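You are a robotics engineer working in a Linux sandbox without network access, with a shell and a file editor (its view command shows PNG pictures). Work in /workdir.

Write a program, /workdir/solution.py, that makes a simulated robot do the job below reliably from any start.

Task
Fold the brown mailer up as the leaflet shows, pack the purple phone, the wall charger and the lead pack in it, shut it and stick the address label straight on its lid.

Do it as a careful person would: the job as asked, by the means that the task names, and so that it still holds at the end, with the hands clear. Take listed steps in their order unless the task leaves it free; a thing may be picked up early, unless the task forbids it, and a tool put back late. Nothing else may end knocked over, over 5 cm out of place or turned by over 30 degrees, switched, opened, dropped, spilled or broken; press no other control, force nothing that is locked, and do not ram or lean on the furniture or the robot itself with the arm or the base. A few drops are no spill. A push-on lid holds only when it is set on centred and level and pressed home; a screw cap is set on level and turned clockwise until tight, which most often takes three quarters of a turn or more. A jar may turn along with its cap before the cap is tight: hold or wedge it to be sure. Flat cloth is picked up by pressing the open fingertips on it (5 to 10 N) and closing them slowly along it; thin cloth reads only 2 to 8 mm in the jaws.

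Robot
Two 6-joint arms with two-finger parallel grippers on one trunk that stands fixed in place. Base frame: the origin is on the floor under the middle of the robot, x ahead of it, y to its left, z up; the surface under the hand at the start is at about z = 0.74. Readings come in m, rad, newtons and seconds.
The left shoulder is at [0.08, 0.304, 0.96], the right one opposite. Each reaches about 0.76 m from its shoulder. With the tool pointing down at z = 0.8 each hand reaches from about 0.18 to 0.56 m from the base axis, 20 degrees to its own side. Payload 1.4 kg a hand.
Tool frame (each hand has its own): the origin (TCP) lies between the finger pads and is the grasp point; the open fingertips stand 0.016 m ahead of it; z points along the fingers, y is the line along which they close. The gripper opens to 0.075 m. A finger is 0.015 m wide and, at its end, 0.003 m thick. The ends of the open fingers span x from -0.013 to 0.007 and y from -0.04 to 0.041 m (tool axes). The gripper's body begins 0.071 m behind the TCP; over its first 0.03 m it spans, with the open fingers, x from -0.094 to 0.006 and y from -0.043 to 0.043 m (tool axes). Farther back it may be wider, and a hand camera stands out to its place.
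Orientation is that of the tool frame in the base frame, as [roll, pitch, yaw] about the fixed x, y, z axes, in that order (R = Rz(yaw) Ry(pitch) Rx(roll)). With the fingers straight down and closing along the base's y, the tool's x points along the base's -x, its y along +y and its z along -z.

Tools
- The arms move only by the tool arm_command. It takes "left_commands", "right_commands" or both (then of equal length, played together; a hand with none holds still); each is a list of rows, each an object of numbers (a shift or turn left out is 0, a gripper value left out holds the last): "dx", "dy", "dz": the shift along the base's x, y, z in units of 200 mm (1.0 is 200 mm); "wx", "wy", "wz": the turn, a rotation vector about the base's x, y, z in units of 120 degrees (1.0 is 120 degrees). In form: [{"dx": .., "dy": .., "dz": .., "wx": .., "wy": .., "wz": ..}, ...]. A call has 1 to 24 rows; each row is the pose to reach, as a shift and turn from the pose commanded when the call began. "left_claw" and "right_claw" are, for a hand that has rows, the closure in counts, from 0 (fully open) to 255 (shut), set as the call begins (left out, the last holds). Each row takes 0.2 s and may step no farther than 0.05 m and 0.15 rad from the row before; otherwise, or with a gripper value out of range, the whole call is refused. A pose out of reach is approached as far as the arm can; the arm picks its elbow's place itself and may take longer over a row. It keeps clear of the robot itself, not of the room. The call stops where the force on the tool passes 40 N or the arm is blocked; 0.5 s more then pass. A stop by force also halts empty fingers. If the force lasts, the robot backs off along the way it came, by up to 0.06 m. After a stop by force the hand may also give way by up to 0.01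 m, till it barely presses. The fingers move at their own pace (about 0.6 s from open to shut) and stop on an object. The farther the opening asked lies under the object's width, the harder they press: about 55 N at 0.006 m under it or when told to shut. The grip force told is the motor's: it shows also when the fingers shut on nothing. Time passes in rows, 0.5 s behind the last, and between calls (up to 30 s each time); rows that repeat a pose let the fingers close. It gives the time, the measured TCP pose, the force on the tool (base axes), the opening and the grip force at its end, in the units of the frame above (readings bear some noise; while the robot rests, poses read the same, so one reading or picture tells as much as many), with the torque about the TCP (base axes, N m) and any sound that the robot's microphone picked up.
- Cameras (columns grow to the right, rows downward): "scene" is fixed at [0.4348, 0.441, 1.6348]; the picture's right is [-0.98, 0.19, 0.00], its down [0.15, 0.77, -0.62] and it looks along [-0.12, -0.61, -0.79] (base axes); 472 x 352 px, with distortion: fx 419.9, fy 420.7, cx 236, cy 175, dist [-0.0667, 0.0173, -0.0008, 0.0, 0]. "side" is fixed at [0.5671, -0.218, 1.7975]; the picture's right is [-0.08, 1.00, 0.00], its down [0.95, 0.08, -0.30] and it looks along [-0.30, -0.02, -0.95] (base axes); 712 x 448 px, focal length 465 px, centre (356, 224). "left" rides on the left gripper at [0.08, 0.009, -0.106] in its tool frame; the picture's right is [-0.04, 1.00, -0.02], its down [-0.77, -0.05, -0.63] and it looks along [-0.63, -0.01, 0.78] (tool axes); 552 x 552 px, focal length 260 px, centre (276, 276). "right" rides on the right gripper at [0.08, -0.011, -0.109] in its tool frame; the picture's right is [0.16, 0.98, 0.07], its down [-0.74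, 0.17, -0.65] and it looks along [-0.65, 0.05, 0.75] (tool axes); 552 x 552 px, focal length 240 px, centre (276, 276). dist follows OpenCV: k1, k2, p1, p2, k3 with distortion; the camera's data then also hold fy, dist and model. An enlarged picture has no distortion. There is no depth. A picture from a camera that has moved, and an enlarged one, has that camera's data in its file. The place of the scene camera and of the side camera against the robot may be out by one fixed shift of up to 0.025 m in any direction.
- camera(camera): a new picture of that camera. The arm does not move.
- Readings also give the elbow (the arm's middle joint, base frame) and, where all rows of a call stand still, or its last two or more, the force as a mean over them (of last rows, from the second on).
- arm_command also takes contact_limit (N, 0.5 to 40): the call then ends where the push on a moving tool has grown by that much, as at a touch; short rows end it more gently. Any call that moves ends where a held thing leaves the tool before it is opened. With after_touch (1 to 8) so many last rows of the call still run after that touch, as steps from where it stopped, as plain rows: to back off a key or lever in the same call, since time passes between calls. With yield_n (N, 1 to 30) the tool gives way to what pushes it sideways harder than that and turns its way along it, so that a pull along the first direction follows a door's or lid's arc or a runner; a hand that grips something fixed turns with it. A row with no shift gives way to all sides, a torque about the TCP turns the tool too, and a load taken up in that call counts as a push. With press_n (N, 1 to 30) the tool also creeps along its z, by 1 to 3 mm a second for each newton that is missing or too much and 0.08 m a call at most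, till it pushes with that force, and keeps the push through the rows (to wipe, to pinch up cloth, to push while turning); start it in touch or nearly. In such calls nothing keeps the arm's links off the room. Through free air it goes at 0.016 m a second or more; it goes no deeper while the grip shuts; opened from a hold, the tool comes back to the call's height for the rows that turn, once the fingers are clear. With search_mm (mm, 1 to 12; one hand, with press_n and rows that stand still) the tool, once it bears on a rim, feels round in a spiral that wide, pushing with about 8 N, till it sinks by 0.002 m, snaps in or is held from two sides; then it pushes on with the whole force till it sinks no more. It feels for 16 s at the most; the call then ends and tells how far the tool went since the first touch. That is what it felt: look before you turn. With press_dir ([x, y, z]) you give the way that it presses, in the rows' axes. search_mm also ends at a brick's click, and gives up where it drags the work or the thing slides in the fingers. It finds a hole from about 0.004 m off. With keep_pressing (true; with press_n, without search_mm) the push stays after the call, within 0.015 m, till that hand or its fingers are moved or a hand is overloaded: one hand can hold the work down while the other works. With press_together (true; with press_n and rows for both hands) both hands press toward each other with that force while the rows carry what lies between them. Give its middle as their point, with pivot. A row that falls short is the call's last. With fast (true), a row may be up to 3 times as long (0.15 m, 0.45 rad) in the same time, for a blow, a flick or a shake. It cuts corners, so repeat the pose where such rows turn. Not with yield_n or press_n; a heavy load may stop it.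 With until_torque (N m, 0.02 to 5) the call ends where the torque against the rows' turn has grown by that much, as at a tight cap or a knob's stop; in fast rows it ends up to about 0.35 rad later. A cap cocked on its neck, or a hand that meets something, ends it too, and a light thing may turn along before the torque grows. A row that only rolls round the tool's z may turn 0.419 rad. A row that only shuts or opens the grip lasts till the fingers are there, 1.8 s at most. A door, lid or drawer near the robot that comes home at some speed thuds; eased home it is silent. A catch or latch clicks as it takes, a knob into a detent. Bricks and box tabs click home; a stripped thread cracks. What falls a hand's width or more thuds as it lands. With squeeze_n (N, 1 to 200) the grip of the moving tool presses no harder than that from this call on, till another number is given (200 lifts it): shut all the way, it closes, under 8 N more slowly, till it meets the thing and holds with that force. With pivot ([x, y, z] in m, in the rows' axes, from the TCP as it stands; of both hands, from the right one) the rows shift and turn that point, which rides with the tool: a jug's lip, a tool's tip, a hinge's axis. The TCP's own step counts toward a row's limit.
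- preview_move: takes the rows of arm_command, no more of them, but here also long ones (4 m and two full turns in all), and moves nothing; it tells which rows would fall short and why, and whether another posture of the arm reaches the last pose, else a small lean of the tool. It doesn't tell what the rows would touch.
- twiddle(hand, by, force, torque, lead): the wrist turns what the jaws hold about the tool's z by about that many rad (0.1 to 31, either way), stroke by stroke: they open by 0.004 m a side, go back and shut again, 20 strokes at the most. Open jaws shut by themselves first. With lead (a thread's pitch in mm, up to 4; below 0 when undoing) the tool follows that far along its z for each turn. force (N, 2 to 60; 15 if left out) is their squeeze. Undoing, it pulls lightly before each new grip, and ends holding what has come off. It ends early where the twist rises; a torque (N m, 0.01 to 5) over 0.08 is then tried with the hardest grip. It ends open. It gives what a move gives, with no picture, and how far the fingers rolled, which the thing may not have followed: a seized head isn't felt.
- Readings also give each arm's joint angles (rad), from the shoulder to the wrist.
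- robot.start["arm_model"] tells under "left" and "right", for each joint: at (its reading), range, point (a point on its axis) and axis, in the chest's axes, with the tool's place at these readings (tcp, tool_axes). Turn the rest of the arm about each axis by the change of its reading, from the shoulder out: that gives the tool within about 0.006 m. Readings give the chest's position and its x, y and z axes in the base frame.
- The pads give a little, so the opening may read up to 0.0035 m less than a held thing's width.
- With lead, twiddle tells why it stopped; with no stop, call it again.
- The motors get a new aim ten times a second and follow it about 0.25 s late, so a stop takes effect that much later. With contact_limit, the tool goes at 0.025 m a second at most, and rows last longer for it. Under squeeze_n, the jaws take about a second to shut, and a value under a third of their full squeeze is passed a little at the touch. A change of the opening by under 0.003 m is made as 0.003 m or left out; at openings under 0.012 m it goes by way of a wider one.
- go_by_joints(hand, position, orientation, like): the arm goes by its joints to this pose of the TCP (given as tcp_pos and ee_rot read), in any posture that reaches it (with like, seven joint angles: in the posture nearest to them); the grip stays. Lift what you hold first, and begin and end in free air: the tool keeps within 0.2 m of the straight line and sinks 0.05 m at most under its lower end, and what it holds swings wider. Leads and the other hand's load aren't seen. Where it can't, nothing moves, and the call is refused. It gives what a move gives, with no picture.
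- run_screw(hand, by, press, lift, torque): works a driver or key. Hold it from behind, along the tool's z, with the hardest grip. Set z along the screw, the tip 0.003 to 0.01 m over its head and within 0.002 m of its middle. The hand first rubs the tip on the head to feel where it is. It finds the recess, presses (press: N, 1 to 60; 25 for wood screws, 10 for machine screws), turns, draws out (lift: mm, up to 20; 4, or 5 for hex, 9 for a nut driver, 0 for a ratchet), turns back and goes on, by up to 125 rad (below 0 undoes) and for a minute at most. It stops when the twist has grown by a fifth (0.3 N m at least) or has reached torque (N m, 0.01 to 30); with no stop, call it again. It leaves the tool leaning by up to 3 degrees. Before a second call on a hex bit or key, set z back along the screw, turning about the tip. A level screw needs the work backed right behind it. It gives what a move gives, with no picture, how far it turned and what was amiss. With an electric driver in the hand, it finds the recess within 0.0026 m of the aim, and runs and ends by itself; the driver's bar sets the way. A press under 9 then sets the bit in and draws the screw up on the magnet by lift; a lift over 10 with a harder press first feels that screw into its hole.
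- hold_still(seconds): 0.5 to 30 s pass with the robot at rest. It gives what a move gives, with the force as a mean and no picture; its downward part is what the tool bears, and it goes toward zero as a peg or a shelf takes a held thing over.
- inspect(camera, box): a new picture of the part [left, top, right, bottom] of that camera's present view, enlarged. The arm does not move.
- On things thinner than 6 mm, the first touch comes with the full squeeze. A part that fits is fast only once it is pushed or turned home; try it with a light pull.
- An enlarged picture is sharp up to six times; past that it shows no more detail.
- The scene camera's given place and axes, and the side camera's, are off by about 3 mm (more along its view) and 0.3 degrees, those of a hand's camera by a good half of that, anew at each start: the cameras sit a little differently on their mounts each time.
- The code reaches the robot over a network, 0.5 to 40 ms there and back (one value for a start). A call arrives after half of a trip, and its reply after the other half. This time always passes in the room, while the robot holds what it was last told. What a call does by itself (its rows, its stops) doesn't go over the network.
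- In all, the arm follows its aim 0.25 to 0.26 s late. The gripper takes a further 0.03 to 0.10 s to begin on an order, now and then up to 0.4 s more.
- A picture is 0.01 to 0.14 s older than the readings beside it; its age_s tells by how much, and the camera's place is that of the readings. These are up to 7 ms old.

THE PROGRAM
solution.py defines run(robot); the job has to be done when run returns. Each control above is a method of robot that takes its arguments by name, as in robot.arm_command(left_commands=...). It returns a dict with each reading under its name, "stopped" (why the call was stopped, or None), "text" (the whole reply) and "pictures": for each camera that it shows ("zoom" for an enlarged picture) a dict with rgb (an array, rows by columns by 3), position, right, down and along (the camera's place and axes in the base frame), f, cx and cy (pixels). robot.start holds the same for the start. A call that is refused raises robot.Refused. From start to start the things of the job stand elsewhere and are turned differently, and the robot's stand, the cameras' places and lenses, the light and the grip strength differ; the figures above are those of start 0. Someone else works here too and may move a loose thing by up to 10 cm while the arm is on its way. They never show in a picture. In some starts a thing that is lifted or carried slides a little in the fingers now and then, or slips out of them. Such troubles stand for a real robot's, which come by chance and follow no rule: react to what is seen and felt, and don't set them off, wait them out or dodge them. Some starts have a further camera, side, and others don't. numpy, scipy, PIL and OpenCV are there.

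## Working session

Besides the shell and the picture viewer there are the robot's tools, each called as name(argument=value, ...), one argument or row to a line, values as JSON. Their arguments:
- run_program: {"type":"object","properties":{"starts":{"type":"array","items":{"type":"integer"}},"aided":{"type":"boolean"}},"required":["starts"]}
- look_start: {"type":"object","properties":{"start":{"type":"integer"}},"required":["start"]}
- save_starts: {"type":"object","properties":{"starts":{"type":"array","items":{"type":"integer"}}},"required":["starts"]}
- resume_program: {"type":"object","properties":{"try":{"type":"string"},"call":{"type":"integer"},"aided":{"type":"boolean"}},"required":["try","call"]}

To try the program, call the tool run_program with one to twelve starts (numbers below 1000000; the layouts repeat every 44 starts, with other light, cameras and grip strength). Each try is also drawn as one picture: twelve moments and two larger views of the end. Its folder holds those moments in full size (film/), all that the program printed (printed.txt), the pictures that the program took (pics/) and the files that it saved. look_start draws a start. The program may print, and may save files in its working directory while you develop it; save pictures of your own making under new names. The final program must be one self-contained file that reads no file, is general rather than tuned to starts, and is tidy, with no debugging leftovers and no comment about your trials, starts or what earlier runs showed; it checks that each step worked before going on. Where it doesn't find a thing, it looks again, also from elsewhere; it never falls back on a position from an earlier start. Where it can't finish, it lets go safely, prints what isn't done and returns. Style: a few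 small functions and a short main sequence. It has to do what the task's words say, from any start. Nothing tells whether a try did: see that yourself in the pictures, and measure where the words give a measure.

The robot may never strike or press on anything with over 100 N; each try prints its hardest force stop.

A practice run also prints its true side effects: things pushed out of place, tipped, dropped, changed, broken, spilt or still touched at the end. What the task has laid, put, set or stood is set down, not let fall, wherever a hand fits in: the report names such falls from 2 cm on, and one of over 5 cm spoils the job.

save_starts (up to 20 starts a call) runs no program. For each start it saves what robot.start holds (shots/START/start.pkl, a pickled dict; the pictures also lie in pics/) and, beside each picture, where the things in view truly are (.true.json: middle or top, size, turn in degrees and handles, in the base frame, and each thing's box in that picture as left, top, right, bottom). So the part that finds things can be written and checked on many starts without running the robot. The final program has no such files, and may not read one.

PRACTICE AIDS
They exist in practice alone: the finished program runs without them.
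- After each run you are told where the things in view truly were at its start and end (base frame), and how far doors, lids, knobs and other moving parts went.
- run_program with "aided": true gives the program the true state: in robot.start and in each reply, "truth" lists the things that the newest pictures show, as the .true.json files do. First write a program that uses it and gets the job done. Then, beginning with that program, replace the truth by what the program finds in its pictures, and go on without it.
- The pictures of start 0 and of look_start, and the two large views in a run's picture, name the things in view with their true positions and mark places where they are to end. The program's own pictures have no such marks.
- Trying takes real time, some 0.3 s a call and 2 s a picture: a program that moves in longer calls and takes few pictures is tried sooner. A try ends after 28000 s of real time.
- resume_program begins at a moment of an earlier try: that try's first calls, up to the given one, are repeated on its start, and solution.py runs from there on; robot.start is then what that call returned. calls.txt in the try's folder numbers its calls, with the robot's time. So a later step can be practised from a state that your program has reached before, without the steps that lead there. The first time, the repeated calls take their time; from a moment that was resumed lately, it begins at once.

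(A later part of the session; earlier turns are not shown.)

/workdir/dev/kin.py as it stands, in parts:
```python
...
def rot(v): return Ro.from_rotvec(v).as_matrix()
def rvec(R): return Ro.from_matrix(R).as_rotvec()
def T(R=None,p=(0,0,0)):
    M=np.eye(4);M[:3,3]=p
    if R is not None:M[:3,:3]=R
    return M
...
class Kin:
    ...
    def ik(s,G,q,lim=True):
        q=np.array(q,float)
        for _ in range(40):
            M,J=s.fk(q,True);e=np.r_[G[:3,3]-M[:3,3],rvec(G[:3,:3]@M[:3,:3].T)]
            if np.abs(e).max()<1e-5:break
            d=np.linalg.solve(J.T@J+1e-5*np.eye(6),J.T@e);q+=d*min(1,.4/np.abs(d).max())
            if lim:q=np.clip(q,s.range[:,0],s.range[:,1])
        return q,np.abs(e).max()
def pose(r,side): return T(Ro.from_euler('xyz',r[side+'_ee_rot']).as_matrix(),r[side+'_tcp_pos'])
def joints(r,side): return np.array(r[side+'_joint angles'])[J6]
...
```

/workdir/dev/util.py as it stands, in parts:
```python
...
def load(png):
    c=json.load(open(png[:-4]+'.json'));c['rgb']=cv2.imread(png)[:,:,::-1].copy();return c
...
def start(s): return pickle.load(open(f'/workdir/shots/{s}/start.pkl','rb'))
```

View /tmp/m.png

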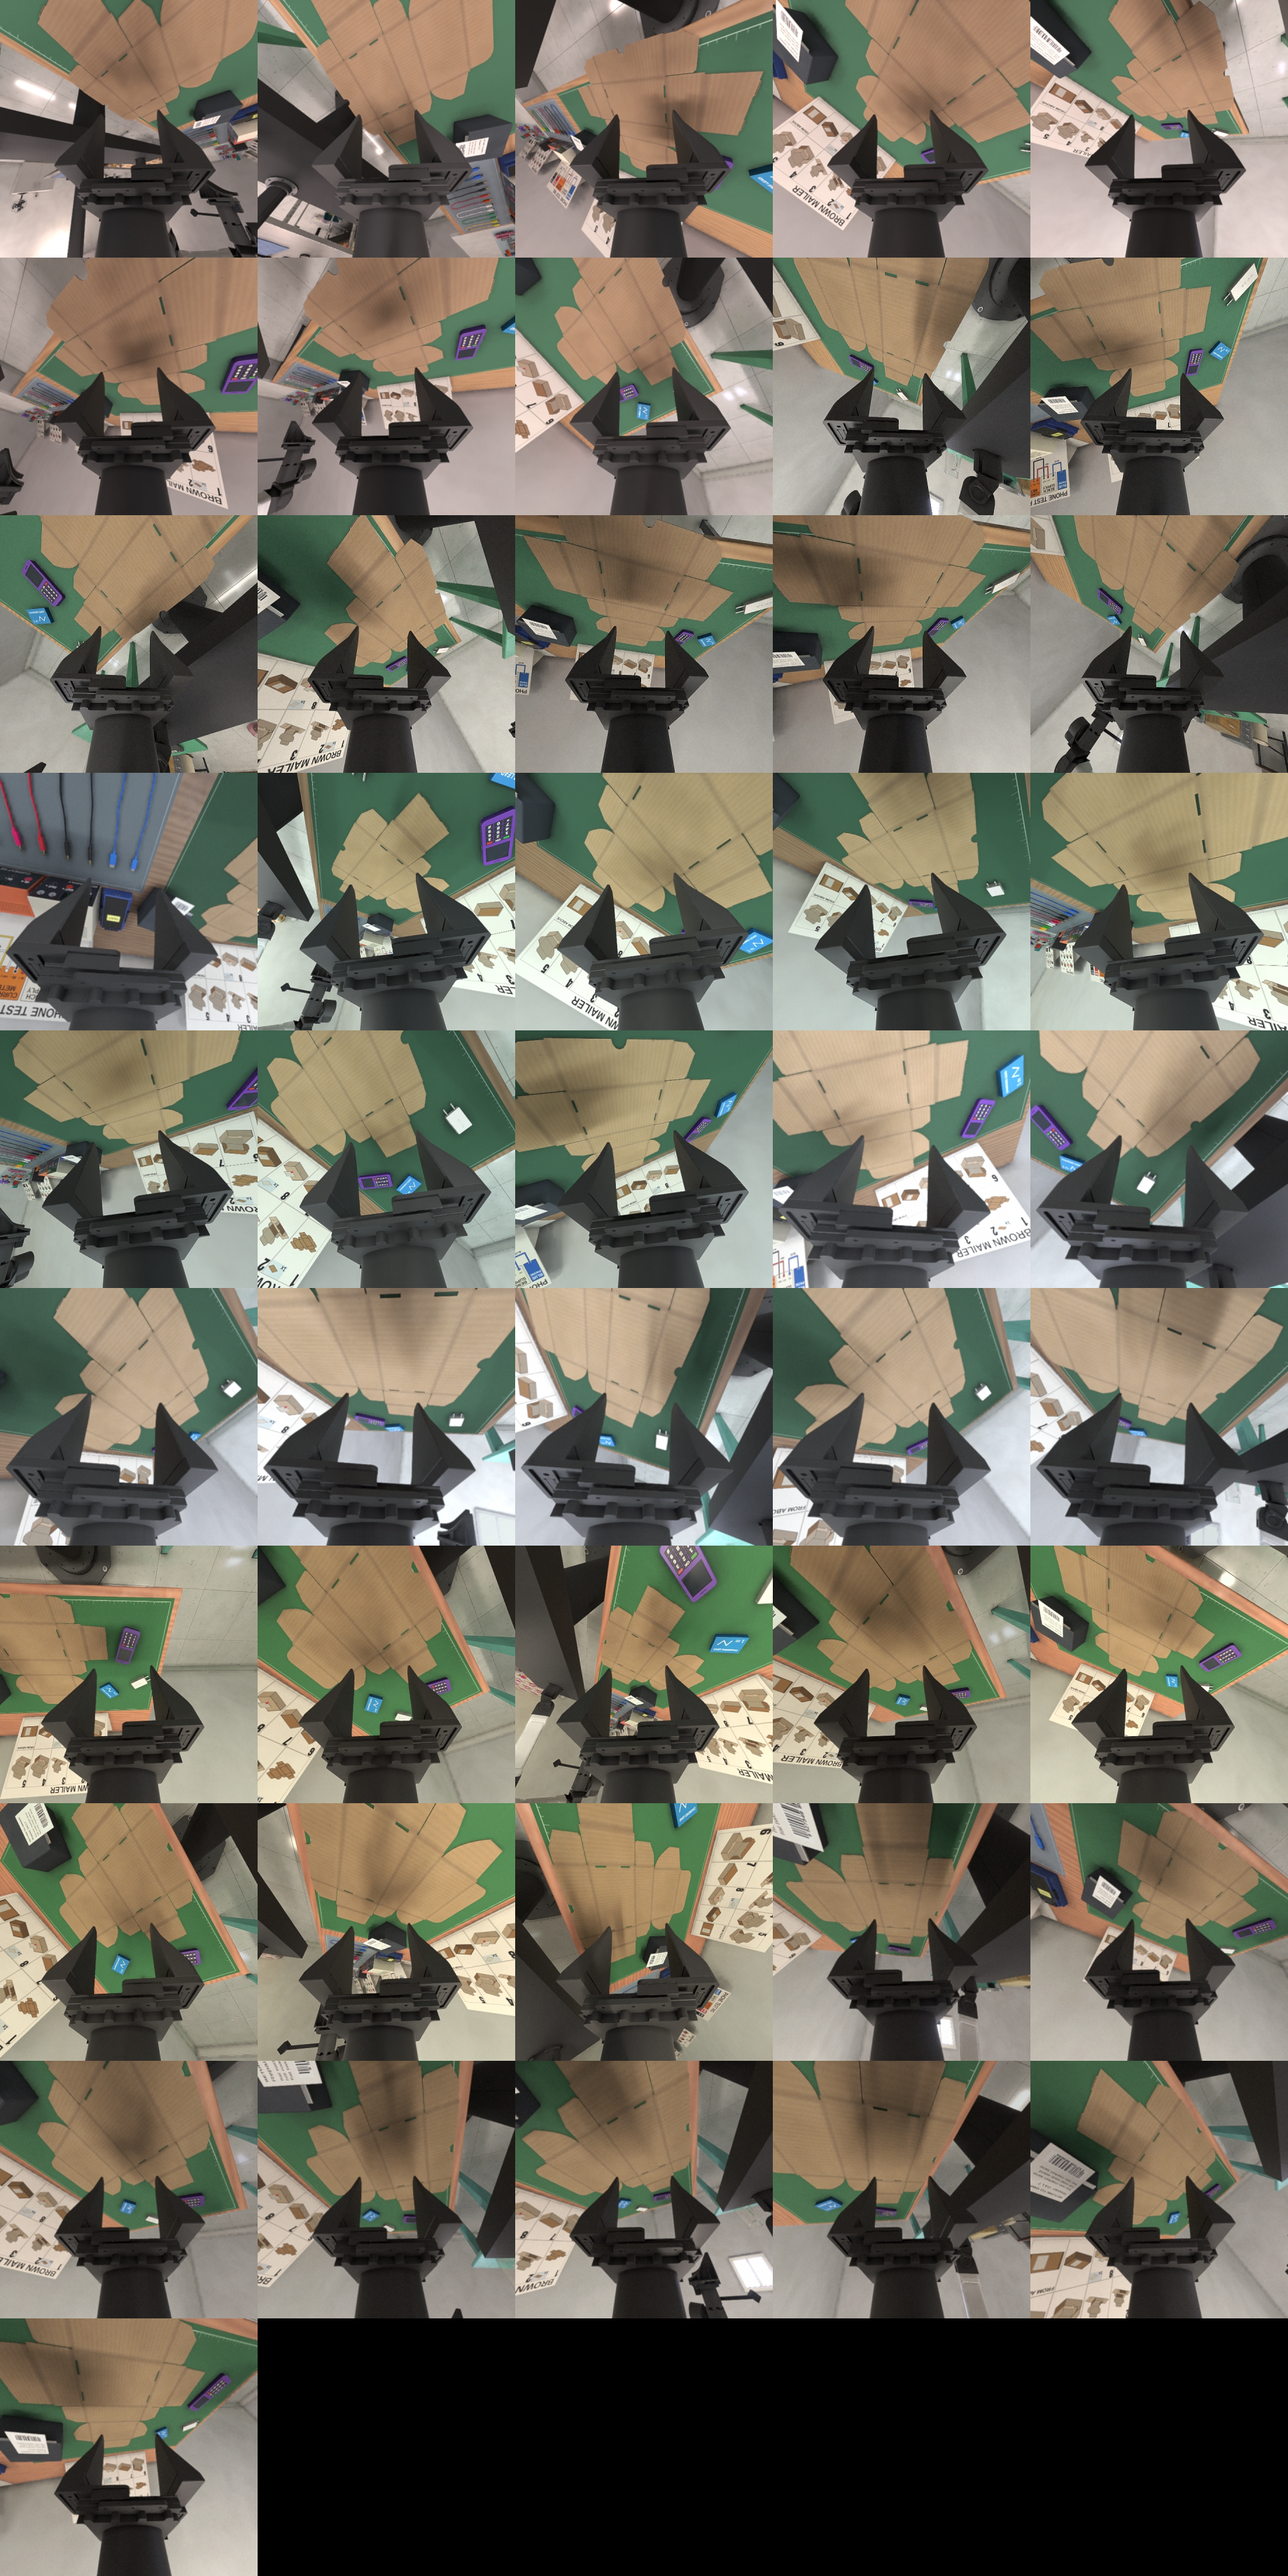

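```bash
cd /workdir && cat > dev/flatfit.py <<'E'
import numpy as np,cv2
from kin import *
from scipy.ndimage import map_coordinates
from scipy.optimize import least_squares
HALF=[(0,-106.6),(5.3,-108),(9.3,-112),(11,-117.6),(88.4,-117.6),(90,-116),(115,-114.5),(140,-100.3),(140,-62),(136,-58),(136,-56.8),(152.8,-56.8),(153.2,-53.7),(217.4,-50.5),
 (217.4,-41),(219.4,-38.5),(219.4,-21),(217.4,-18.5),(217.4,18.5),(219.4,21),(219.4,38.5),(217.4,41),(217.4,50.5),(153.2,53.7),(152.8,56.8),(136,56.8),(136,58),(140,62),(140,100.3),(115,114.5),(90,116),(88,118),(83,118),(83,120.4),
 (91,121.3),(98.5,124.2),(108.7,131.2),(119.6,142.3),(128,153),(136,165.8),(136,203.4),(83,222.4),(82.4,227.7),(78.3,227.7),(78.3,262),(76.7,270.4),(71.9,277.6),(64.7,282.3),(56.3,284),(0,284)]
OUT=np.array(HALF+[(-u,v) for u,v in HALF[-2:0:-1]])/1e3
def samples(P,step=.004,z=0):
    X=[];N=[]
    for a,b in zip(P,np.roll(P,-1,0)):
        L=np.linalg.norm(b-a)
        if L<.005:continue
        n=max(1,int(L/step));d=(b-a)/L
        for t in (np.arange(n)+.5)/n: X.append([*(a+(b-a)*t),z]);N.append([d[0],d[1],0])
    return np.array(X),np.array(N)
SX,SD=samples(OUT)
def campose(p): return T(Ro.from_matrix(np.array([p['right'],p['down'],p['along']]).T).as_matrix(),p['position'])
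def pj(p,M,X):
    Y=(X-M[:3,3])@M[:3,:3];return np.array([p['cx']-.5,p['cy']-.5])+p['f']*Y[:,:2]/np.maximum(Y[:,2:],1e-3)
def card(p):
    f=cv2.GaussianBlur(p['rgb'].astype(np.float32),(0,0),.7)
    return f,(f[...,0]-f[...,1])/(f[...,0]+f[...,1]+20)
def fit(p,M,dbg=None):
    f,c=card(p);M0=M.copy()
    for rad,sc in((40,8),(25,4),(14,2),(7,1),(4,.5),(4,.4)):
        u=pj(p,M,SX);o=np.cross(SD,[0,0,1]);t=pj(p,M,SX+SD*1e-3)-u;t/=np.linalg.norm(t,axis=1)[:,None];n=np.c_[t[:,1],-t[:,0]]
        n*=np.sign(((pj(p,M,SX+o*1e-3)-u)*n).sum(1))[:,None]
        X=SX.copy();X[((M[:3,3]-SX)*o).sum(1)>0,2]-=.0016
        u=pj(p,M,X)
        s=np.arange(-rad-3,rad+4);P=u[:,None]+s[None,:,None]*n[:,None]
        v=map_coordinates(c,[P[...,1],P[...,0]],order=1,cval=np.nan)
        R=map_coordinates(f[...,0],[P[...,1],P[...,0]],order=1,cval=np.nan)
        ok=(v[:,:-6]>.0)&(v[:,6:]<-.1)
        g=np.nan_to_num(R[:,2:-4]-R[:,4:-2])
        sco=g*ok*(1-.5*np.abs(s[3:-3])/rad)
        i=np.clip(sco.argmax(1),1,2*rad-1);a=np.arange(len(u));good=sco[a,i]>8
        d=i-rad+np.clip(.5*(g[a,i-1]-g[a,i+1])/(g[a,i-1]-2*g[a,i]+g[a,i+1]-1e-9),-1,1)
        tg=(u+d[:,None]*n)[good];ng=n[good];Xg=X[good]
        def upd(x): return M@T(rot(x[3:]),x[:3])
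        res=least_squares(lambda x:np.r_[((pj(p,upd(x),Xg)-tg)*ng).sum(1),x*np.r_[[100]*3,[10]*3]*sc],np.zeros(6),loss='cauchy',f_scale=sc)
        M=upd(res.x)
    if dbg is not None:
        im=p['rgb'][:,:,::-1].copy()
        for q in pj(p,M0,SX): cv2.circle(im,tuple(int(x) for x in np.clip(q,-99,999)),1,(255,0,0),-1)
        for q in pj(p,M,Xg): cv2.circle(im,tuple(int(round(x)) for x in q),1,(0,0,255),-1)
        dbg.append(im)
    return M,good.sum(),np.median(np.abs(res.fun)),(Xg,tg,ng)
E
cat > /tmp/t.py <<'E'
import sys;sys.path.insert(0,'/workdir/dev')
from flatfit import *
import pickle
np.set_printoptions(precision=1,suppress=True,linewidth=200)
out={}
for st in(4,8,11):
    s0,log=pickle.load(open(f'runs/007_start{st}/log.pkl','rb'))
    m=[t for t in s0['truth'] if t['name']=='brown mailer'][0]
    B=T(rot([0,0,np.radians(m['yaw'])]),np.array(m['centre'])+[0,0,.0008]);Bi=np.linalg.inv(B)
    for s,r,p,qc in log:
        Mc=campose(p);M,n,e,obs=fit(p,Bi@Mc);H=np.linalg.inv(pose(r,s))@Mc
        Tt=B@M@np.linalg.inv(H);Tr=pose(r,s);k=Kin(s0,s);q=joints(r,s);q0=k.ik(Tr,q,0)[0];q1=k.ik(Tt,q,0)[0]
        out.setdefault((st,s),[]).append((q0,q1,n,e,obs,H,{a:p[a] for a in('f','cx','cy')},qc,k,B,r))
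        if st==4 and len(out[st,s])<15:print(s[0],n,round(e,2),np.degrees(q0).round(),'dp',(Tt-Tr)[:3,3]*1e3,'dq',np.degrees(q1-q0))
pickle.dump(out,open('/tmp/cal.pkl','wb'))
for k,v in out.items():
    d=np.degrees([x[1]-x[0] for x in v]);print(k,np.median(d,0),d.std(0))
E
python3 /tmp/t.py
```

```text
l 234 0.06 [  26.   42.   58.   80.   67. -107.] dp [ 0.5  4.5 -3. ] dq [ 0.1  0.1  0.3 -0.1  1.6  0.6]
l 163 0.05 [23. 45. 58. 78. 81. 73.] dp [-0.6 -1.2 -3.4] dq [ 0.7  0.2 -0.  -0.1  1.5  0.8]
l 323 0.07 [ 13.  35.  67.  81.  67. -48.] dp [-0.5  0.4 -3.6] dq [ 0.5  0.1  0.6 -0.6  1.3  0.7]
l 281 0.08 [20. 47. 69. 65. 61.  0.] dp [-0.2  2.2 -2.8] dq [ 0.2  0.   0.2 -0.1  1.6  0.7]
l 227 0.08 [ 45.  39.  72.  63. 102.  93.] dp [ 1.4  1.5 -4.5] dq [ 0.4  0.6 -0.1  0.1  1.7  0.8]
l 185 0.07 [26. 43. 67. 53. 71. 60.] dp [-1.6 -1.2 -4.3] dq [ 0.7  0.3 -0.   0.3  1.7  0.7]
l 245 0.07 [27. 11. 97. 55. 86. 50.] dp [ 0.2  0.9 -3.3] dq [ 0.5  0.1  0.3 -0.2  1.6  0.9]
l 277 0.07 [ 44.  26.  84.  60. 105.  23.] dp [ 0.   2.1 -2.6] dq [ 0.3 -0.1  0.8 -0.5  1.5  0.8]
l 263 0.07 [ 61.  36.  69.  64. 116. 108.] dp [ 2.1  0.9 -4.4] dq [ 0.3  0.8 -0.1  0.1  1.7  0.6]
l 233 0.07 [17. 34. 75. 64. 67. 72.] dp [-0.5 -1.5 -5.1] dq [ 0.7  0.3  0.  -0.1  1.6  0.9]
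l 206 0.07 [ 66.  48.  60.  73. 116. -61.] dp [ 1.7  2.1 -1.8] dq [ 0.1  0.3  0.7 -0.5  1.7  0.7]
l 219 0.09 [32. 40. 80. 45. 75.  0.] dp [-1.9  1.2 -4. ] dq [0.5 0.3 0.2 0.1 1.6 0.5]
l 229 0.1 [ 33.  43.  62.  59.  71. -29.] dp [-0.4  3.3 -3.4] dq [0.2 0.  0.5 0.  1.7 0.6]
l 191 0.08 [ 32.  14. 109.  38.  92.  94.] dp [-0.5 -0.  -3.6] dq [ 0.7  0.3  0.1 -0.   1.5  0.6]
r 329 0.08 [  4.  -5. 123.  46.  64.  10.] dp [ 3.9  3.1 -3.7] dq [ 1.1  0.3  0.4 -1.7  1.8  3.4]
r 204 0.09 [34. 47. 45. 79. 86. 71.] dp [ 7.1  1.6 -5.5] dq [ 0.1  1.1 -0.9 -0.5  1.5  2.3]
r 174 0.09 [ 47.  60.  34.  78. 100.   8.] dp [ 1.1  6.3 -5.4] dq [ 0.7  2.2 -3.   0.7  1.5  3. ]
r 194 0.06 [ 52.  29.  94.  43. 100. -46.] dp [-3.8  2.9 -5.3] dq [ 1.1  0.8  0.3 -1.   1.8  3.3]
r 191 0.07 [ 58.  47.  57.  74. 102. -49.] dp [-4.3  2.7 -5.7] dq [ 1.   0.3  1.2 -1.5  1.6  3.3]
r 208 0.11 [ 38.  39.  70.  62.  92. -22.] dp [-3.6  7.  -5.3] dq [ 1.4  0.4  0.7 -1.3  1.9  3.2]
r 252 0.08 [ 39.  20.  84.  60.  92. -61.] dp [-5.3  2.9 -5.5] dq [ 1.3 -0.4  2.  -1.9  1.8  3.5]
r 249 0.09 [19. 37. 74. 71. 75. -2.] dp [ 1.2  7.3 -4.9] dq [ 1.3  0.2  0.4 -1.6  1.7  3.2]
r 293 0.08 [ 45.  12.  97.  59. 101.  21.] dp [ 3.   5.7 -4.5] dq [ 0.7  1.  -0.1 -1.1  1.5  2.9]
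r 183 0.08 [ 31.  28.  86.  52.  73. -22.] dp [-3.4  7.1 -3.5] dq [ 1.6 -0.   0.7 -1.5  2.1  3.5]
r 160 0.07 [ 33.  24. 104.  25.  82. -25.] dp [-2.3  5.5 -3.3] dq [ 1.3  0.5  0.2 -1.   2.   3.4]
r 221 0.07 [ 45.  38.  70.  66. 106.  62.] dp [ 6.3  2.7 -3.6] dq [ 0.1  0.9 -0.6 -0.7  1.3  2.3]
r 165 0.06 [ 35.  39.  75.  62.  74. -52.] dp [-6.3  5.2 -4. ] dq [ 1.6 -0.4  1.6 -1.8  2.   3.6]
r 180 0.06 [ 61.  36.  72.  67. 109. -18.] dp [-2.   4.4 -6.7] dq [ 0.8  0.9  0.3 -1.1  1.4  3. ]
(4, 'left') [ 0.5  0.2  0.3 -0.1  1.6  0.7] [0.2 0.2 0.4 0.2 0.1 0.1]
(4, 'right') [ 1.1  0.5  0.4 -1.2  1.7  3.3] [0.5 0.6 1.  0.6 0.3 0.4]
(8, 'left') [ 1.2 -1.3  1.6 -1.8  1.8  2.9] [0.3 0.5 0.7 0.6 0.2 0.3]
(8, 'right') [-0.5  2.2 -2.1  3.1  1.  -1.4] [0.4 0.8 1.8 1.  0.2 0.3]
(11, 'left') [ 0.   1.3 -0.3  0.3  1.2  0. ] [0.4 0.5 1.2 0.6 0.2 0.4]
(11, 'right') [ 2.1 -0.9  0.7 -1.6  3.7 -0.4] [0.2 0.6 0.8 0.6 0.2 0.2]
```

```bash
cd /workdir && cat > /tmp/t2.py <<'E'
import sys;sys.path.insert(0,'/workdir/dev')
from flatfit import *
import pickle
np.set_printoptions(precision=2,suppress=True,linewidth=200)
out=pickle.load(open('/tmp/cal.pkl','rb'))
def grav(k,q):
    M=np.eye(4);A=[];P=[]
    for i in range(6):
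        A.append(M[:3,:3]@k.ax[i]);P.append(M[:3,:3]@k.pt[i]+M[:3,3]);R=rot(k.ax[i]*(q[i]-k.at[i]));M=M@T(R,k.pt[i]-R@k.pt[i])
    M=M@k.T0;g=(M@[-.044,0,-.1,1])[:3]
    ms=[(1,1.4,(P[1]+P[2])/2),(2,1.,(P[2]+P[3])/2),(3,.45,(P[3]+P[4])/2),(4,.4,P[5]),(5,.7,g)]
    return np.array([sum(m*np.cross(c-P[i],[0,0,-9.81])@A[i] for j,m,c in ms if j>=i) for i in range(6)])
for st in(4,8,11):
  for mode in(0,1,2):
    D={s:[(d[0],d[8].fk(d[1]),grav(d[8],d[0]),np.clip((d[7]-d[0])/.008,-1,1),d[8],d[9]) for d in out[st,s] if d[2]>120 and d[3]<.15] for s in('left','right')}
    def res(x,show=False):
        o=[];E=[]
        for a,s in enumerate(D):
            y=x[4+24*a:28+24*a]
            for q,Tt,g,sg,k,B in D[s]:
                Bn=B@T(rot([0,0,x[3]]),x[:3])
                M=k.fk(q+y[:6]+y[12:18]*g+y[18:]*sg)@T(rot(y[9:12]),y[6:9]);Tn=Bn@np.linalg.inv(B)@Tt
                e=np.r_[(M-Tn)[:3,3]*1e3,rvec(M[:3,:3]@Tn[:3,:3].T)*1e3/3];o+=list(e);E.append(e)
            o+=list(y/np.r_[[.03]*6,[.003]*3,[.004]*3,[.01 if mode else 1e-7]*6,[.01 if mode>1 else 1e-7]*6])
        if show:return np.array(E)
        return np.r_[o,x[:4]/[.0005,.0005,.0005,.005]]
    r=least_squares(res,np.zeros(52),x_scale=.001,loss='soft_l1',max_nfev=12);x=r.x
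    print(st,mode,'rms',res(x,True).std(0),'B',x[:4]*1e3)
    for a in(0,1):
        y=x[4+24*a:28+24*a]*1e3
        if mode!=1:print('   off',y[:6].round(),'eye',y[6:12].round(1),'flex',y[12:18].round(1),'bl',y[18:].round(1))
E
python3 /tmp/t2.py
```

```text
4 0 rms [0.87 0.94 0.78 0.78 1.   1.06] B [-1.3   0.21  0.01  5.14]
   off [ 2.  3.  3.  1. 27. 10.] eye [ 1.6 -0.8  0.9 -0.1 -0.  -0.5] flex [-0.  0.  0.  0. -0. -0.] bl [-0. -0. -0. -0.  0. -0.]
   off [ 10.  -3.  10. -13.  26.  34.] eye [-3.9  4.2  4.3  0.7  1.7  7.2] flex [-0.  0.  0.  0.  0.  0.] bl [-0. -0.  0. -0. -0. -0.]
4 1 rms [0.73 0.92 0.77 0.75 0.68 1.08] B [-0.76  0.25  0.03  4.17]
4 2 rms [0.43 0.41 0.69 0.68 0.47 0.57] B [-0.84  0.49  0.14  3.25]
   off [ 4.  0. -3. -4. 27. 10.] eye [ 0.9 -0.8 -0.2  0.5 -1.2 -1. ] flex [ 0.   0.6  1.   7.9 -3.1  0. ] bl [-4.2 -1.4 -1.  -0.3 -1.4 -0.7]
   off [ 10. -11.  -1. -15.  27.  30.] eye [-3.7  4.2  3.6  0.6  0.3 11.6] flex [0.  0.9 2.1 4.  4.2 0. ] bl [-3.8 -1.6 -0.7 -0.3 -1.9 -0.1]
8 0 rms [1.24 0.95 0.86 0.97 1.1  1.06] B [  7.97  -1.12  -0.15 -24.75]
   off [ 36.  -2.   7. -32.  31.  25.] eye [  0.2  -2.4  -1.3   0.1  -1.  -17.2] flex [0. 0. 0. 0. 0. 0.] bl [-0. -0. -0. -0. -0. -0.]
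   off [-24.  10.   8.  39.  20. -11.] eye [-1.1  2.6 -0.2 -1.8  0.9 -5.5] flex [ 0. -0.  0.  0.  0. -0.] bl [-0. -0.  0. -0. -0. -0.]
8 1 rms [1.19 0.91 0.82 0.81 0.81 1.06] B [  7.36  -0.47  -0.13 -25.56]
8 2 rms [2.24 1.6  1.32 1.11 1.86 0.72] B [  2.98   0.64   0.21 -20.1 ]
   off [ 16.  -6.  -0. -11.  22.  13.] eye [  0.3  -2.5   1.7  -1.8  -6.  -11.8] flex [ 0.   0.2 -0.9  1.6  2.3  0. ] bl [-3.4 -0.8 -0.9 -3.1 -4.3 -2.1]
   off [-16.   6.   0.  15.  20.  -8.] eye [-3.5  1.  -4.4 -2.8  5.1 -6.8] flex [ 0.   1.2  3.1  5.3 -0.1 -0. ] bl [-4.3 -3.8  0.6  2.7 -0.3 -0.7]
11 0 rms [1.23 1.04 1.28 1.6  1.01 1.22] B [-2.85  0.86 -0.16 14.78]
   off [-12.   4.   2.  16.  19.   0.] eye [-0.8 -3.1  5.1  0.2  1.5  0.2] flex [-0. -0.  0.  0. -0. -0.] bl [-0. -0.  0. -0.  0. -0.]
   off [ 36.   1.  -4. -30.  60. -23.] eye [ 1.   0.2 -1.9 -2.3  1.1  1.3] flex [ 0.  0.  0.  0.  0. -0.] bl [-0. -0.  0. -0. -0. -0.]
11 1 rms [1.   0.96 1.27 1.31 0.8  1.22] B [-2.02  0.97 -0.08 12.45]
11 2 rms [0.83 0.72 1.26 1.34 0.63 0.62] B [-1.72  1.43  0.03 11.03]
   off [ -9.   4. -27.  15.  20.  -1.] eye [-1.1 -2.9  4.4  0.4 -0.1  0.2] flex [ -0.    0.6   4.4   9.  -17.2   0. ] bl [-3.9 -1.6 -1.4 -0.1 -1.6 -1.7]
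   off [ 35. -11.  -4. -37.  60. -26.] eye [ 1.  -0.2 -2.5  0.9  1.8  5.9] flex [0.  0.9 1.3 4.4 4.7 0. ] bl [-4.8 -1.5 -1.3 -1.  -1.1 -0.9]
```

```bash
cd /workdir && python3 - <<'E'
s=open('/tmp/t2.py').read()
s=s[:s.index('for st in')]+'''
for (st,s),v in out.items():
    D=[(d[0],d[4],grav(d[8],d[0]),np.clip((d[7]-d[0])/.008,-1,1),d[8],d[9],d[5],d[6]) for d in v if d[2]>120 and d[3]<.15]
    def res(y):
        o=[]
        for q,(X,tg,n),g,sg,k,B,H,p in D:
            M=T(rot(y[27:30]),y[24:27])@k.fk(q+y[:6]+y[12:18]*g+y[18:24]*sg)@T(rot(y[9:12]),y[6:9])
            p=dict(p,f=p['f']*(1+y[30]))
            o.append(((pj(p,np.linalg.inv(B)@M@H,X[::3])-tg[::3])*n[::3]).sum(1))
        o.append(y/np.r_[[.03]*6,[.003]*3,[.004]*3,[.01]*6,[.01]*6,[.02]*3,[1e-6]*3,1e-6]*.5)
        return np.concatenate(o)
    r=least_squares(res,np.zeros(31),x_scale=.01,max_nfev=20);y=r.x*1e3
    print(st,s,'rms %.2f'%r.fun.std(),'off',y[:6].round(),'eye',y[6:12].round(1),'\\n     flex',y[12:18].round(1),'bl',y[18:24].round(1),'base',y[24:27].round(1))
'''
open('/tmp/t3.py','w').write(s)
E
python3 /tmp/t3.py
```

```text
4 left rms 0.51 off [  6. -32.   6.   2.  20.   9.] eye [ 1.3 -1.  -2.2 -1.6 -2.9 -0.1] 
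     flex [ 0.   1.9  2.4  3.8 10.1  0.7] bl [-3.7 -0.9 -0.3 -0.8  0.2 -0.8] base [ 5.2 -1.1 -5.2]
4 right rms 0.42 off [  4. -30.  13.  -5.  22.  40.] eye [-3.7  4.5  1.3  4.   0.3  0.4] 
     flex [-0.   1.7 -0.6  5.7 11.8  0.1] bl [-3.2 -1.2 -0.4 -0.6 -0.8 -1.5] base [ 0.5  1.9 -6.6]
8 left rms 0.51 off [  6. -29.   4. -15.  26.  36.] eye [ 0.  -2.  -3.  -1.5 -3.3 -0.5] 
     flex [-0.   1.6  0.   6.8  8.8 -0.1] bl [-3.7 -1.7 -1.2 -1.2 -1.2 -1.5] base [-3.6 -1.7 -6.3]
8 right rms 0.71 off [  7. -35.   8.  74.  17. -12.] eye [-1.3  3.2 -2.5  0.9 -1.4 -0.5] 
     flex [-0.   2.3 -2.8 15.2  6.  -0.3] bl [-4.6 -1.4  1.   1.5 -2.1 -1.1] base [ 14.6   1.9 -13.8]
11 left rms 0.79 off [ -2. -46.   1.  29.  10.  -5.] eye [-1.5 -3.   3.1 -1.4 -1.5  0.3] 
     flex [-0.   2.6  3.   8.4  2.7 -0.1] bl [-3.3 -1.6 -0.4 -1.1 -1.4 -3.1] base [ 9.  -1.1 -7.5]
11 right rms 0.51 off [ 20. -21.   1. -27.  58. -23.] eye [ 1.   0.1 -5.9  1.6  1.4 -0.4] 
     flex [-0.   1.3  0.   2.1 -1.   0.2] bl [-4.9 -1.6 -1.  -0.5 -0.9 -0.8] base [-4.2  4.1 -6.1]
```

```bash
cd /workdir && python3 - <<'E'
s=open('/tmp/t2.py').read()
s=s[:s.index('for st in')]+'''
def frames(k,q):
    M=np.eye(4);F=[M]
    for i in range(6):
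        R=rot(k.ax[i]*(q[i]-k.at[i]));M=M@T(R,k.pt[i]-R@k.pt[i]);F.append(M)
    return F
for (st,s),v in out.items():
    rows=[];rhs=[];raw=[]
    for d in v:
        if d[2]<120 or d[3]>.15: continue
        k=d[8];q=d[0];M,J=k.fk(q,True);Tt=k.fk(d[1]);g=grav(k,q);sg=np.clip((d[7]-d[0])/.008,-1,1);B=d[9];H=d[5];X,tg,n=d[4]
        e=np.r_[(Tt-M)[:3,3],rvec(Tt[:3,:3]@M[:3,:3].T)]
        def f(x): return ((pj(d[6],np.linalg.inv(B)@T(rot(x[3:])@Tt[:3,:3],Tt[:3,3]+x[:3])@H,X)-tg)*n).sum(1)
        A=np.array([(f(np.eye(6)[i]*1e-5)-f(np.zeros(6)))/1e-5 for i in range(6)]).T
        W=np.diag([1e3]*3+[300]*3)
        R=M[:3,:3];Z=np.zeros((3,3));F=frames(k,q)
        links=np.array([np.r_[F[i+1][:3,:3]@(k.pt[i+1]-k.pt[i]),0,0,0] for i in range(1,5)]).T
        brot=np.vstack([np.cross(np.eye(3),M[:3,3]-k.pt[0]).T,np.eye(3)])[:,:2]
        blocks=dict(off=(J,.03),eye=(np.block([[R,Z],[Z,R]]),.004),base=(np.eye(6)[:,:3],.01),flex=(J*g,.005),bl=(J*sg,.003),gbl=(J*np.tanh(g/.05),.005),links=(links,.01),brot=(brot,.01),gain=(J*(q-k.at),.01))
        rows.append({a:(W@b[0]*b[1]) for a,b in blocks.items()});rhs.append(W@e)
    y=np.concatenate(rhs);o=f'{st} {s[0]} '
    for names in(['off','eye','base'],['flex'],['bl'],['gbl'],['links'],['brot'],['gain'],['flex','bl'],['flex','bl','gbl'],['flex','bl','links'],['flex','bl','brot'],['flex','bl','gain'],['flex','bl','gbl','links','brot','gain']):
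        nm=list(dict.fromkeys(['off','eye','base']+names));A=np.vstack([np.hstack([r[a] for a in nm]) for r in rows])
        x=np.linalg.solve(A.T@A+.1*np.eye(A.shape[1]),A.T@y);r=y-A@x
        o+='+'.join(names)+' %.2f  '%(np.median(np.abs(r))*1.48)
    print(o);i=0;o='    '
    for a in nm:
        n=rows[0][a].shape[1]
        o+=a+str((x[i:i+n]*blocks[a][1]*1e3).round(1)).replace('  ',' ');i+=n
    print(o)
'''
open('/tmp/t4.py','w').write(s)
E
python3 /tmp/t4.py
```

```text
4 l off+eye+base 1.04  flex 0.86  bl 0.58  gbl 1.00  links 1.05  brot 0.95  gain 0.81  flex+bl 0.55  flex+bl+gbl 0.52  flex+bl+links 0.56  flex+bl+brot 0.31  flex+bl+gain 0.50  flex+bl+gbl+links+brot+gain 0.27  
    off[ 8.  0.2 5.6 -4.2 19.5 12.6]eye[ 0.7 -0.6 -0.3 0.7 -1.7 -0.2]base[ 2.8 -0.3 -3.3]flex[0. 0.9 0.9 4.6 0.3 0. ]bl[-4.1 -1.1 -0.2 -0.8 -0.9 -0.9]gbl[0. 0. 0.2 4.4 1.7 0.1]links[ 1.1 0.6 5. -4.7]brot[ -2.6 -17.1]gain[-0.4 -4.7 -5.5 -5.3 -4.5 -0.1]
4 r off+eye+base 0.78  flex 0.74  bl 0.43  gbl 0.73  links 0.79  brot 0.67  gain 0.65  flex+bl 0.38  flex+bl+gbl 0.35  flex+bl+links 0.36  flex+bl+brot 0.34  flex+bl+gain 0.39  flex+bl+gbl+links+brot+gain 0.30  
    off[ 4.3 -3.6  1.7 -23.2 22.4 40.1]eye[-4.  3.3 3.3 0.4 0.5 0.6]base[-1.1 2. -1.4]flex[0. 0.4 1.7 4.7 0.9 0. ]bl[-3.9 -0.9 -0.1 -0.4 -1.7 -1.3]gbl[ 0. -0.1 0.  9.8 1.5 0.1]links[-3.1 -0.6 3.4 1.5]brot[ 1.7 -9.3]gain[-0.1 1.3 -3.4 -3.7 -5.  0.3]
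8 l off+eye+base 0.80  flex 0.70  bl 0.54  gbl 0.72  links 0.74  brot 0.78  gain 0.63  flex+bl 0.44  flex+bl+gbl 0.40  flex+bl+links 0.41  flex+bl+brot 0.30  flex+bl+gain 0.44  flex+bl+gbl+links+brot+gain 0.23  
    off[ 5.9  2.4  2.8 -20.1 24.6 36.5]eye[-0.2 -1.8 -2.7 -0.3 -3.4 -0.6]base[-4.7 -1.7 -5.3]flex[ 0.  0.7 -1.4 3.4 1.  0. ]bl[-4.2 -1.4 -0.7 -1. -0.6 -1.4]gbl[0. 0.1 0.1 1.8 1.4 0.3]links[ 0.3 -5.5 -1.4 1.2]brot[ -4.9 -12.3]gain[ 0.5 -4.2 -4.1 -5.6 -7.3 -0.4]
8 r off+eye+base 1.02  flex 0.79  bl 0.67  gbl 1.01  links 0.86  brot 0.91  gain 0.80  flex+bl 0.56  flex+bl+gbl 0.57  flex+bl+links 0.51  flex+bl+brot 0.38  flex+bl+gain 0.52  flex+bl+gbl+links+brot+gain 0.32  
    off[ 3.3 -16.  22.5 47.  13.1 -14.2]eye[-1.6 2.8 -3.2 -2.1 -0.4 -0.4]base[14.3 4.1 -8.1]flex[ 0.  2.3 -4. 20.8 -0.4 0. ]bl[-3.9 -1.2 0.1 -0.2 -1.6 -1.1]gbl[ 0. -0.4 0.6 6.8 1.6 0.4]links[ -9.8 -5.6 -12.5 -7.8]brot[ -0.5 -12.1]gain[ 0.9 -7.2 -0.5 7.7 -2. -0.7]
11 l off+eye+base 1.27  flex 1.16  bl 1.10  gbl 1.18  links 1.06  brot 1.01  gain 1.06  flex+bl 0.84  flex+bl+gbl 0.86  flex+bl+links 0.84  flex+bl+brot 0.35  flex+bl+gain 0.76  flex+bl+gbl+links+brot+gain 0.30  
    off[ 0.3 8.9 -0.9 21.7 7.5 -0.7]eye[-1.6 -2.5 2.1 0.1 -1.5 0.1]base[ 6.7 -1.3 -5.7]flex[ 0.  1.8 0.1 4.5 0.3 -0. ]bl[-3.9 -1.3 -0.2 -0.9 -1.1 -1.5]gbl[ 0.  0.2 -0.  1.5 1.6 -0.1]links[-2. -9.4 3.4 -0.4]brot[ -3.7 -26.7]gain[ -0.5 -10.1 -1.5 -4.7 -3.2 -0.7]
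11 r off+eye+base 0.70  flex 0.66  bl 0.58  gbl 0.71  links 0.69  brot 0.64  gain 0.66  flex+bl 0.45  flex+bl+gbl 0.46  flex+bl+links 0.42  flex+bl+brot 0.40  flex+bl+gain 0.43  flex+bl+gbl+links+brot+gain 0.36  
    off[ 16.4 -1.4  7.9 -36.6 58.2 -25.2]eye[ 0.9 -0.4 -3.3 -0.2 0.8 -0.4]base[-7.  4.9 -1.8]flex[ 0.  0.9 -1.  7.6 0.9 -0. ]bl[-4.6 -1.5 -1.5 -1.8 -0.9 -1.2]gbl[ 0. -0.  0.2 0.8 0.4 -0.1]links[-0.9 1.1 -0.8 -7.9]brot[ 6.5 -9.5]gain[-0.2 -5.1 -6.3 -3. -7.6 0.2]
```

```bash
cd /workdir
python3 - <<'E'
s=open('/tmp/t2.py').read()
s=s[:s.index('for st in')]+'''
for (st,s),v in out.items():
    k=v[0][8];Q=np.array([d[0] for d in v]);C=np.array([d[7] for d in v]);G=np.array([grav(k,q) for q in Q])
    tau=np.array([k.fk(d[0],True)[1].T@np.r_[d[10][s+'_mean force'],d[10][s+'_moment']] for d in v])
    sg=np.sign(np.diff(C,axis=0));big=np.abs(np.diff(C,axis=0))>.06;e=(C-Q)[1:]*1e3
    print(st,s)
    for j in range(6):
        m=big[:,j];g=G[1:,j];A=np.c_[sg[:,j],sg[:,j]*np.abs(g),np.ones(len(g)),g][m]
        x=np.linalg.solve(A.T@A+np.diag([0,.02,0,.02]),A.T@e[m,j]);
        B=np.c_[(C-Q)[:,j],np.ones(len(Q)),G[:,j]];y=np.linalg.solve(B.T@B+np.diag([0,0,.02]),B.T@tau[:,j])
        if st!=8 or j in(1,2):print('  j',j+1,'band,band/g,off,off/g',x,'rms %.1f'%(e[m,j]-A@x).std(),'g %.1f'%g.mean(),'| kp',y,'%.2f'%(tau[:,j]-B@y).std())
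'''
open('/tmp/t5.py','w').write(s)
E
python3 /tmp/t5.py
```

```text
4 left
  j 1 band,band/g,off,off/g [6.32 0.   0.43 0.  ] rms 1.3 g 0.0 | kp [-25.84  -0.04   0.  ] 0.26
  j 2 band,band/g,off,off/g [-0.5   2.33 -2.86 -0.07] rms 2.7 g 9.9 | kp [13.88  0.26 -0.01] 0.21
  j 3 band,band/g,off,off/g [ 13.28   0.71 -50.2    8.69] rms 4.0 g 5.4 | kp [-54.57  -0.58   0.1 ] 0.32
  j 4 band,band/g,off,off/g [  9.97   4.91   4.38 -10.84] rms 3.3 g 0.4 | kp [18.51  0.09  0.17] 0.67
  j 5 band,band/g,off,off/g [  7.23   6.84   0.54 -15.87] rms 2.0 g 0.0 | kp [0.52 0.   0.03] 0.05
  j 6 band,band/g,off,off/g [10.41  0.05  1.08  0.03] rms 2.2 g -0.0 | kp [-5.54  0.01 -0.  ] 0.10
4 right
  j 1 band,band/g,off,off/g [6.27 0.   0.97 0.  ] rms 1.7 g 0.0 | kp [-26.1    0.06   0.  ] 0.12
  j 2 band,band/g,off,off/g [ 5.2   1.78 -0.79 -0.19] rms 4.2 g 9.6 | kp [11.2  -0.14  0.03] 0.24
  j 3 band,band/g,off,off/g [ 4.14  2.02  8.9  -2.19] rms 6.2 g 5.4 | kp [-49.92   0.74  -0.16] 0.39
  j 4 band,band/g,off,off/g [ 5.9  11.64  3.46 -6.4 ] rms 3.8 g 0.4 | kp [31.29  0.14  0.04] 0.54
  j 5 band,band/g,off,off/g [ 10.8    5.84   0.34 -25.51] rms 2.4 g -0.0 | kp [ 1.91 -0.    0.26] 0.05
  j 6 band,band/g,off,off/g [ 9.42  0.03  0.86 -0.  ] rms 2.4 g -0.0 | kp [-1.21 -0.01 -0.  ] 0.09
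8 left
  j 2 band,band/g,off,off/g [ 3.49  1.91  0.58 -0.12] rms 2.4 g 8.4 | kp [ 8.24 -0.45  0.07] 0.17
  j 3 band,band/g,off,off/g [ -0.26   3.31 -28.87   4.77] rms 2.9 g 5.2 | kp [-46.63  -0.77   0.12] 0.26
8 right
  j 2 band,band/g,off,off/g [ 4.64  1.78 -1.92 -0.02] rms 2.5 g 9.0 | kp [15.95  0.05  0.01] 0.19
  j 3 band,band/g,off,off/g [-6.48  4.23 -3.2  -0.16] rms 4.6 g 5.3 | kp [-52.88   2.75  -0.55] 0.28
11 left
  j 1 band,band/g,off,off/g [5.79 0.   0.4  0.  ] rms 1.9 g 0.0 | kp [-22.39  -0.07   0.  ] 0.22
  j 2 band,band/g,off,off/g [  8.25   1.65 -10.46   0.87] rms 2.2 g 8.7 | kp [ 8.39 -0.24  0.04] 0.13
  j 3 band,band/g,off,off/g [ 16.09   0.14 -15.45   2.58] rms 4.0 g 5.2 | kp [-47.89  -0.24   0.03] 0.23
  j 4 band,band/g,off,off/g [11.38  1.84 -1.17 -3.07] rms 3.0 g 0.2 | kp [35.03  0.23 -0.14] 0.42
  j 5 band,band/g,off,off/g [14.31 -2.41 -0.82 -6.37] rms 1.6 g 0.0 | kp [-1.93  0.01 -0.05] 0.06
  j 6 band,band/g,off,off/g [12.73 -0.02  0.67  0.09] rms 2.6 g 0.0 | kp [-4.22  0.01  0.  ] 0.09
11 right
  j 1 band,band/g,off,off/g [4.54 0.   0.1  0.  ] rms 1.5 g 0.0 | kp [-25.77  -0.05   0.  ] 0.20
  j 2 band,band/g,off,off/g [ 0.88  2.36 -8.13  0.45] rms 4.1 g 8.9 | kp [12.   -0.03  0.02] 0.11
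  j 3 band,band/g,off,off/g [-72.5   17.03 103.79 -20.15] rms 6.1 g 5.3 | kp [-44.13   4.81  -0.9 ] 0.31
  j 4 band,band/g,off,off/g [ 8.53 16.64 -5.03 12.24] rms 4.4 g 0.4 | kp [42.75  0.43 -0.44] 0.26
  j 5 band,band/g,off,off/g [  9.89   9.44  -0.19 -12.28] rms 2.0 g -0.0 | kp [1.21 0.02 0.1 ] 0.05
  j 6 band,band/g,off,off/g [ 8.8  -0.04 -0.05  0.06] rms 2.3 g 0.0 | kp [-3.06 -0.03  0.  ] 0.08
```

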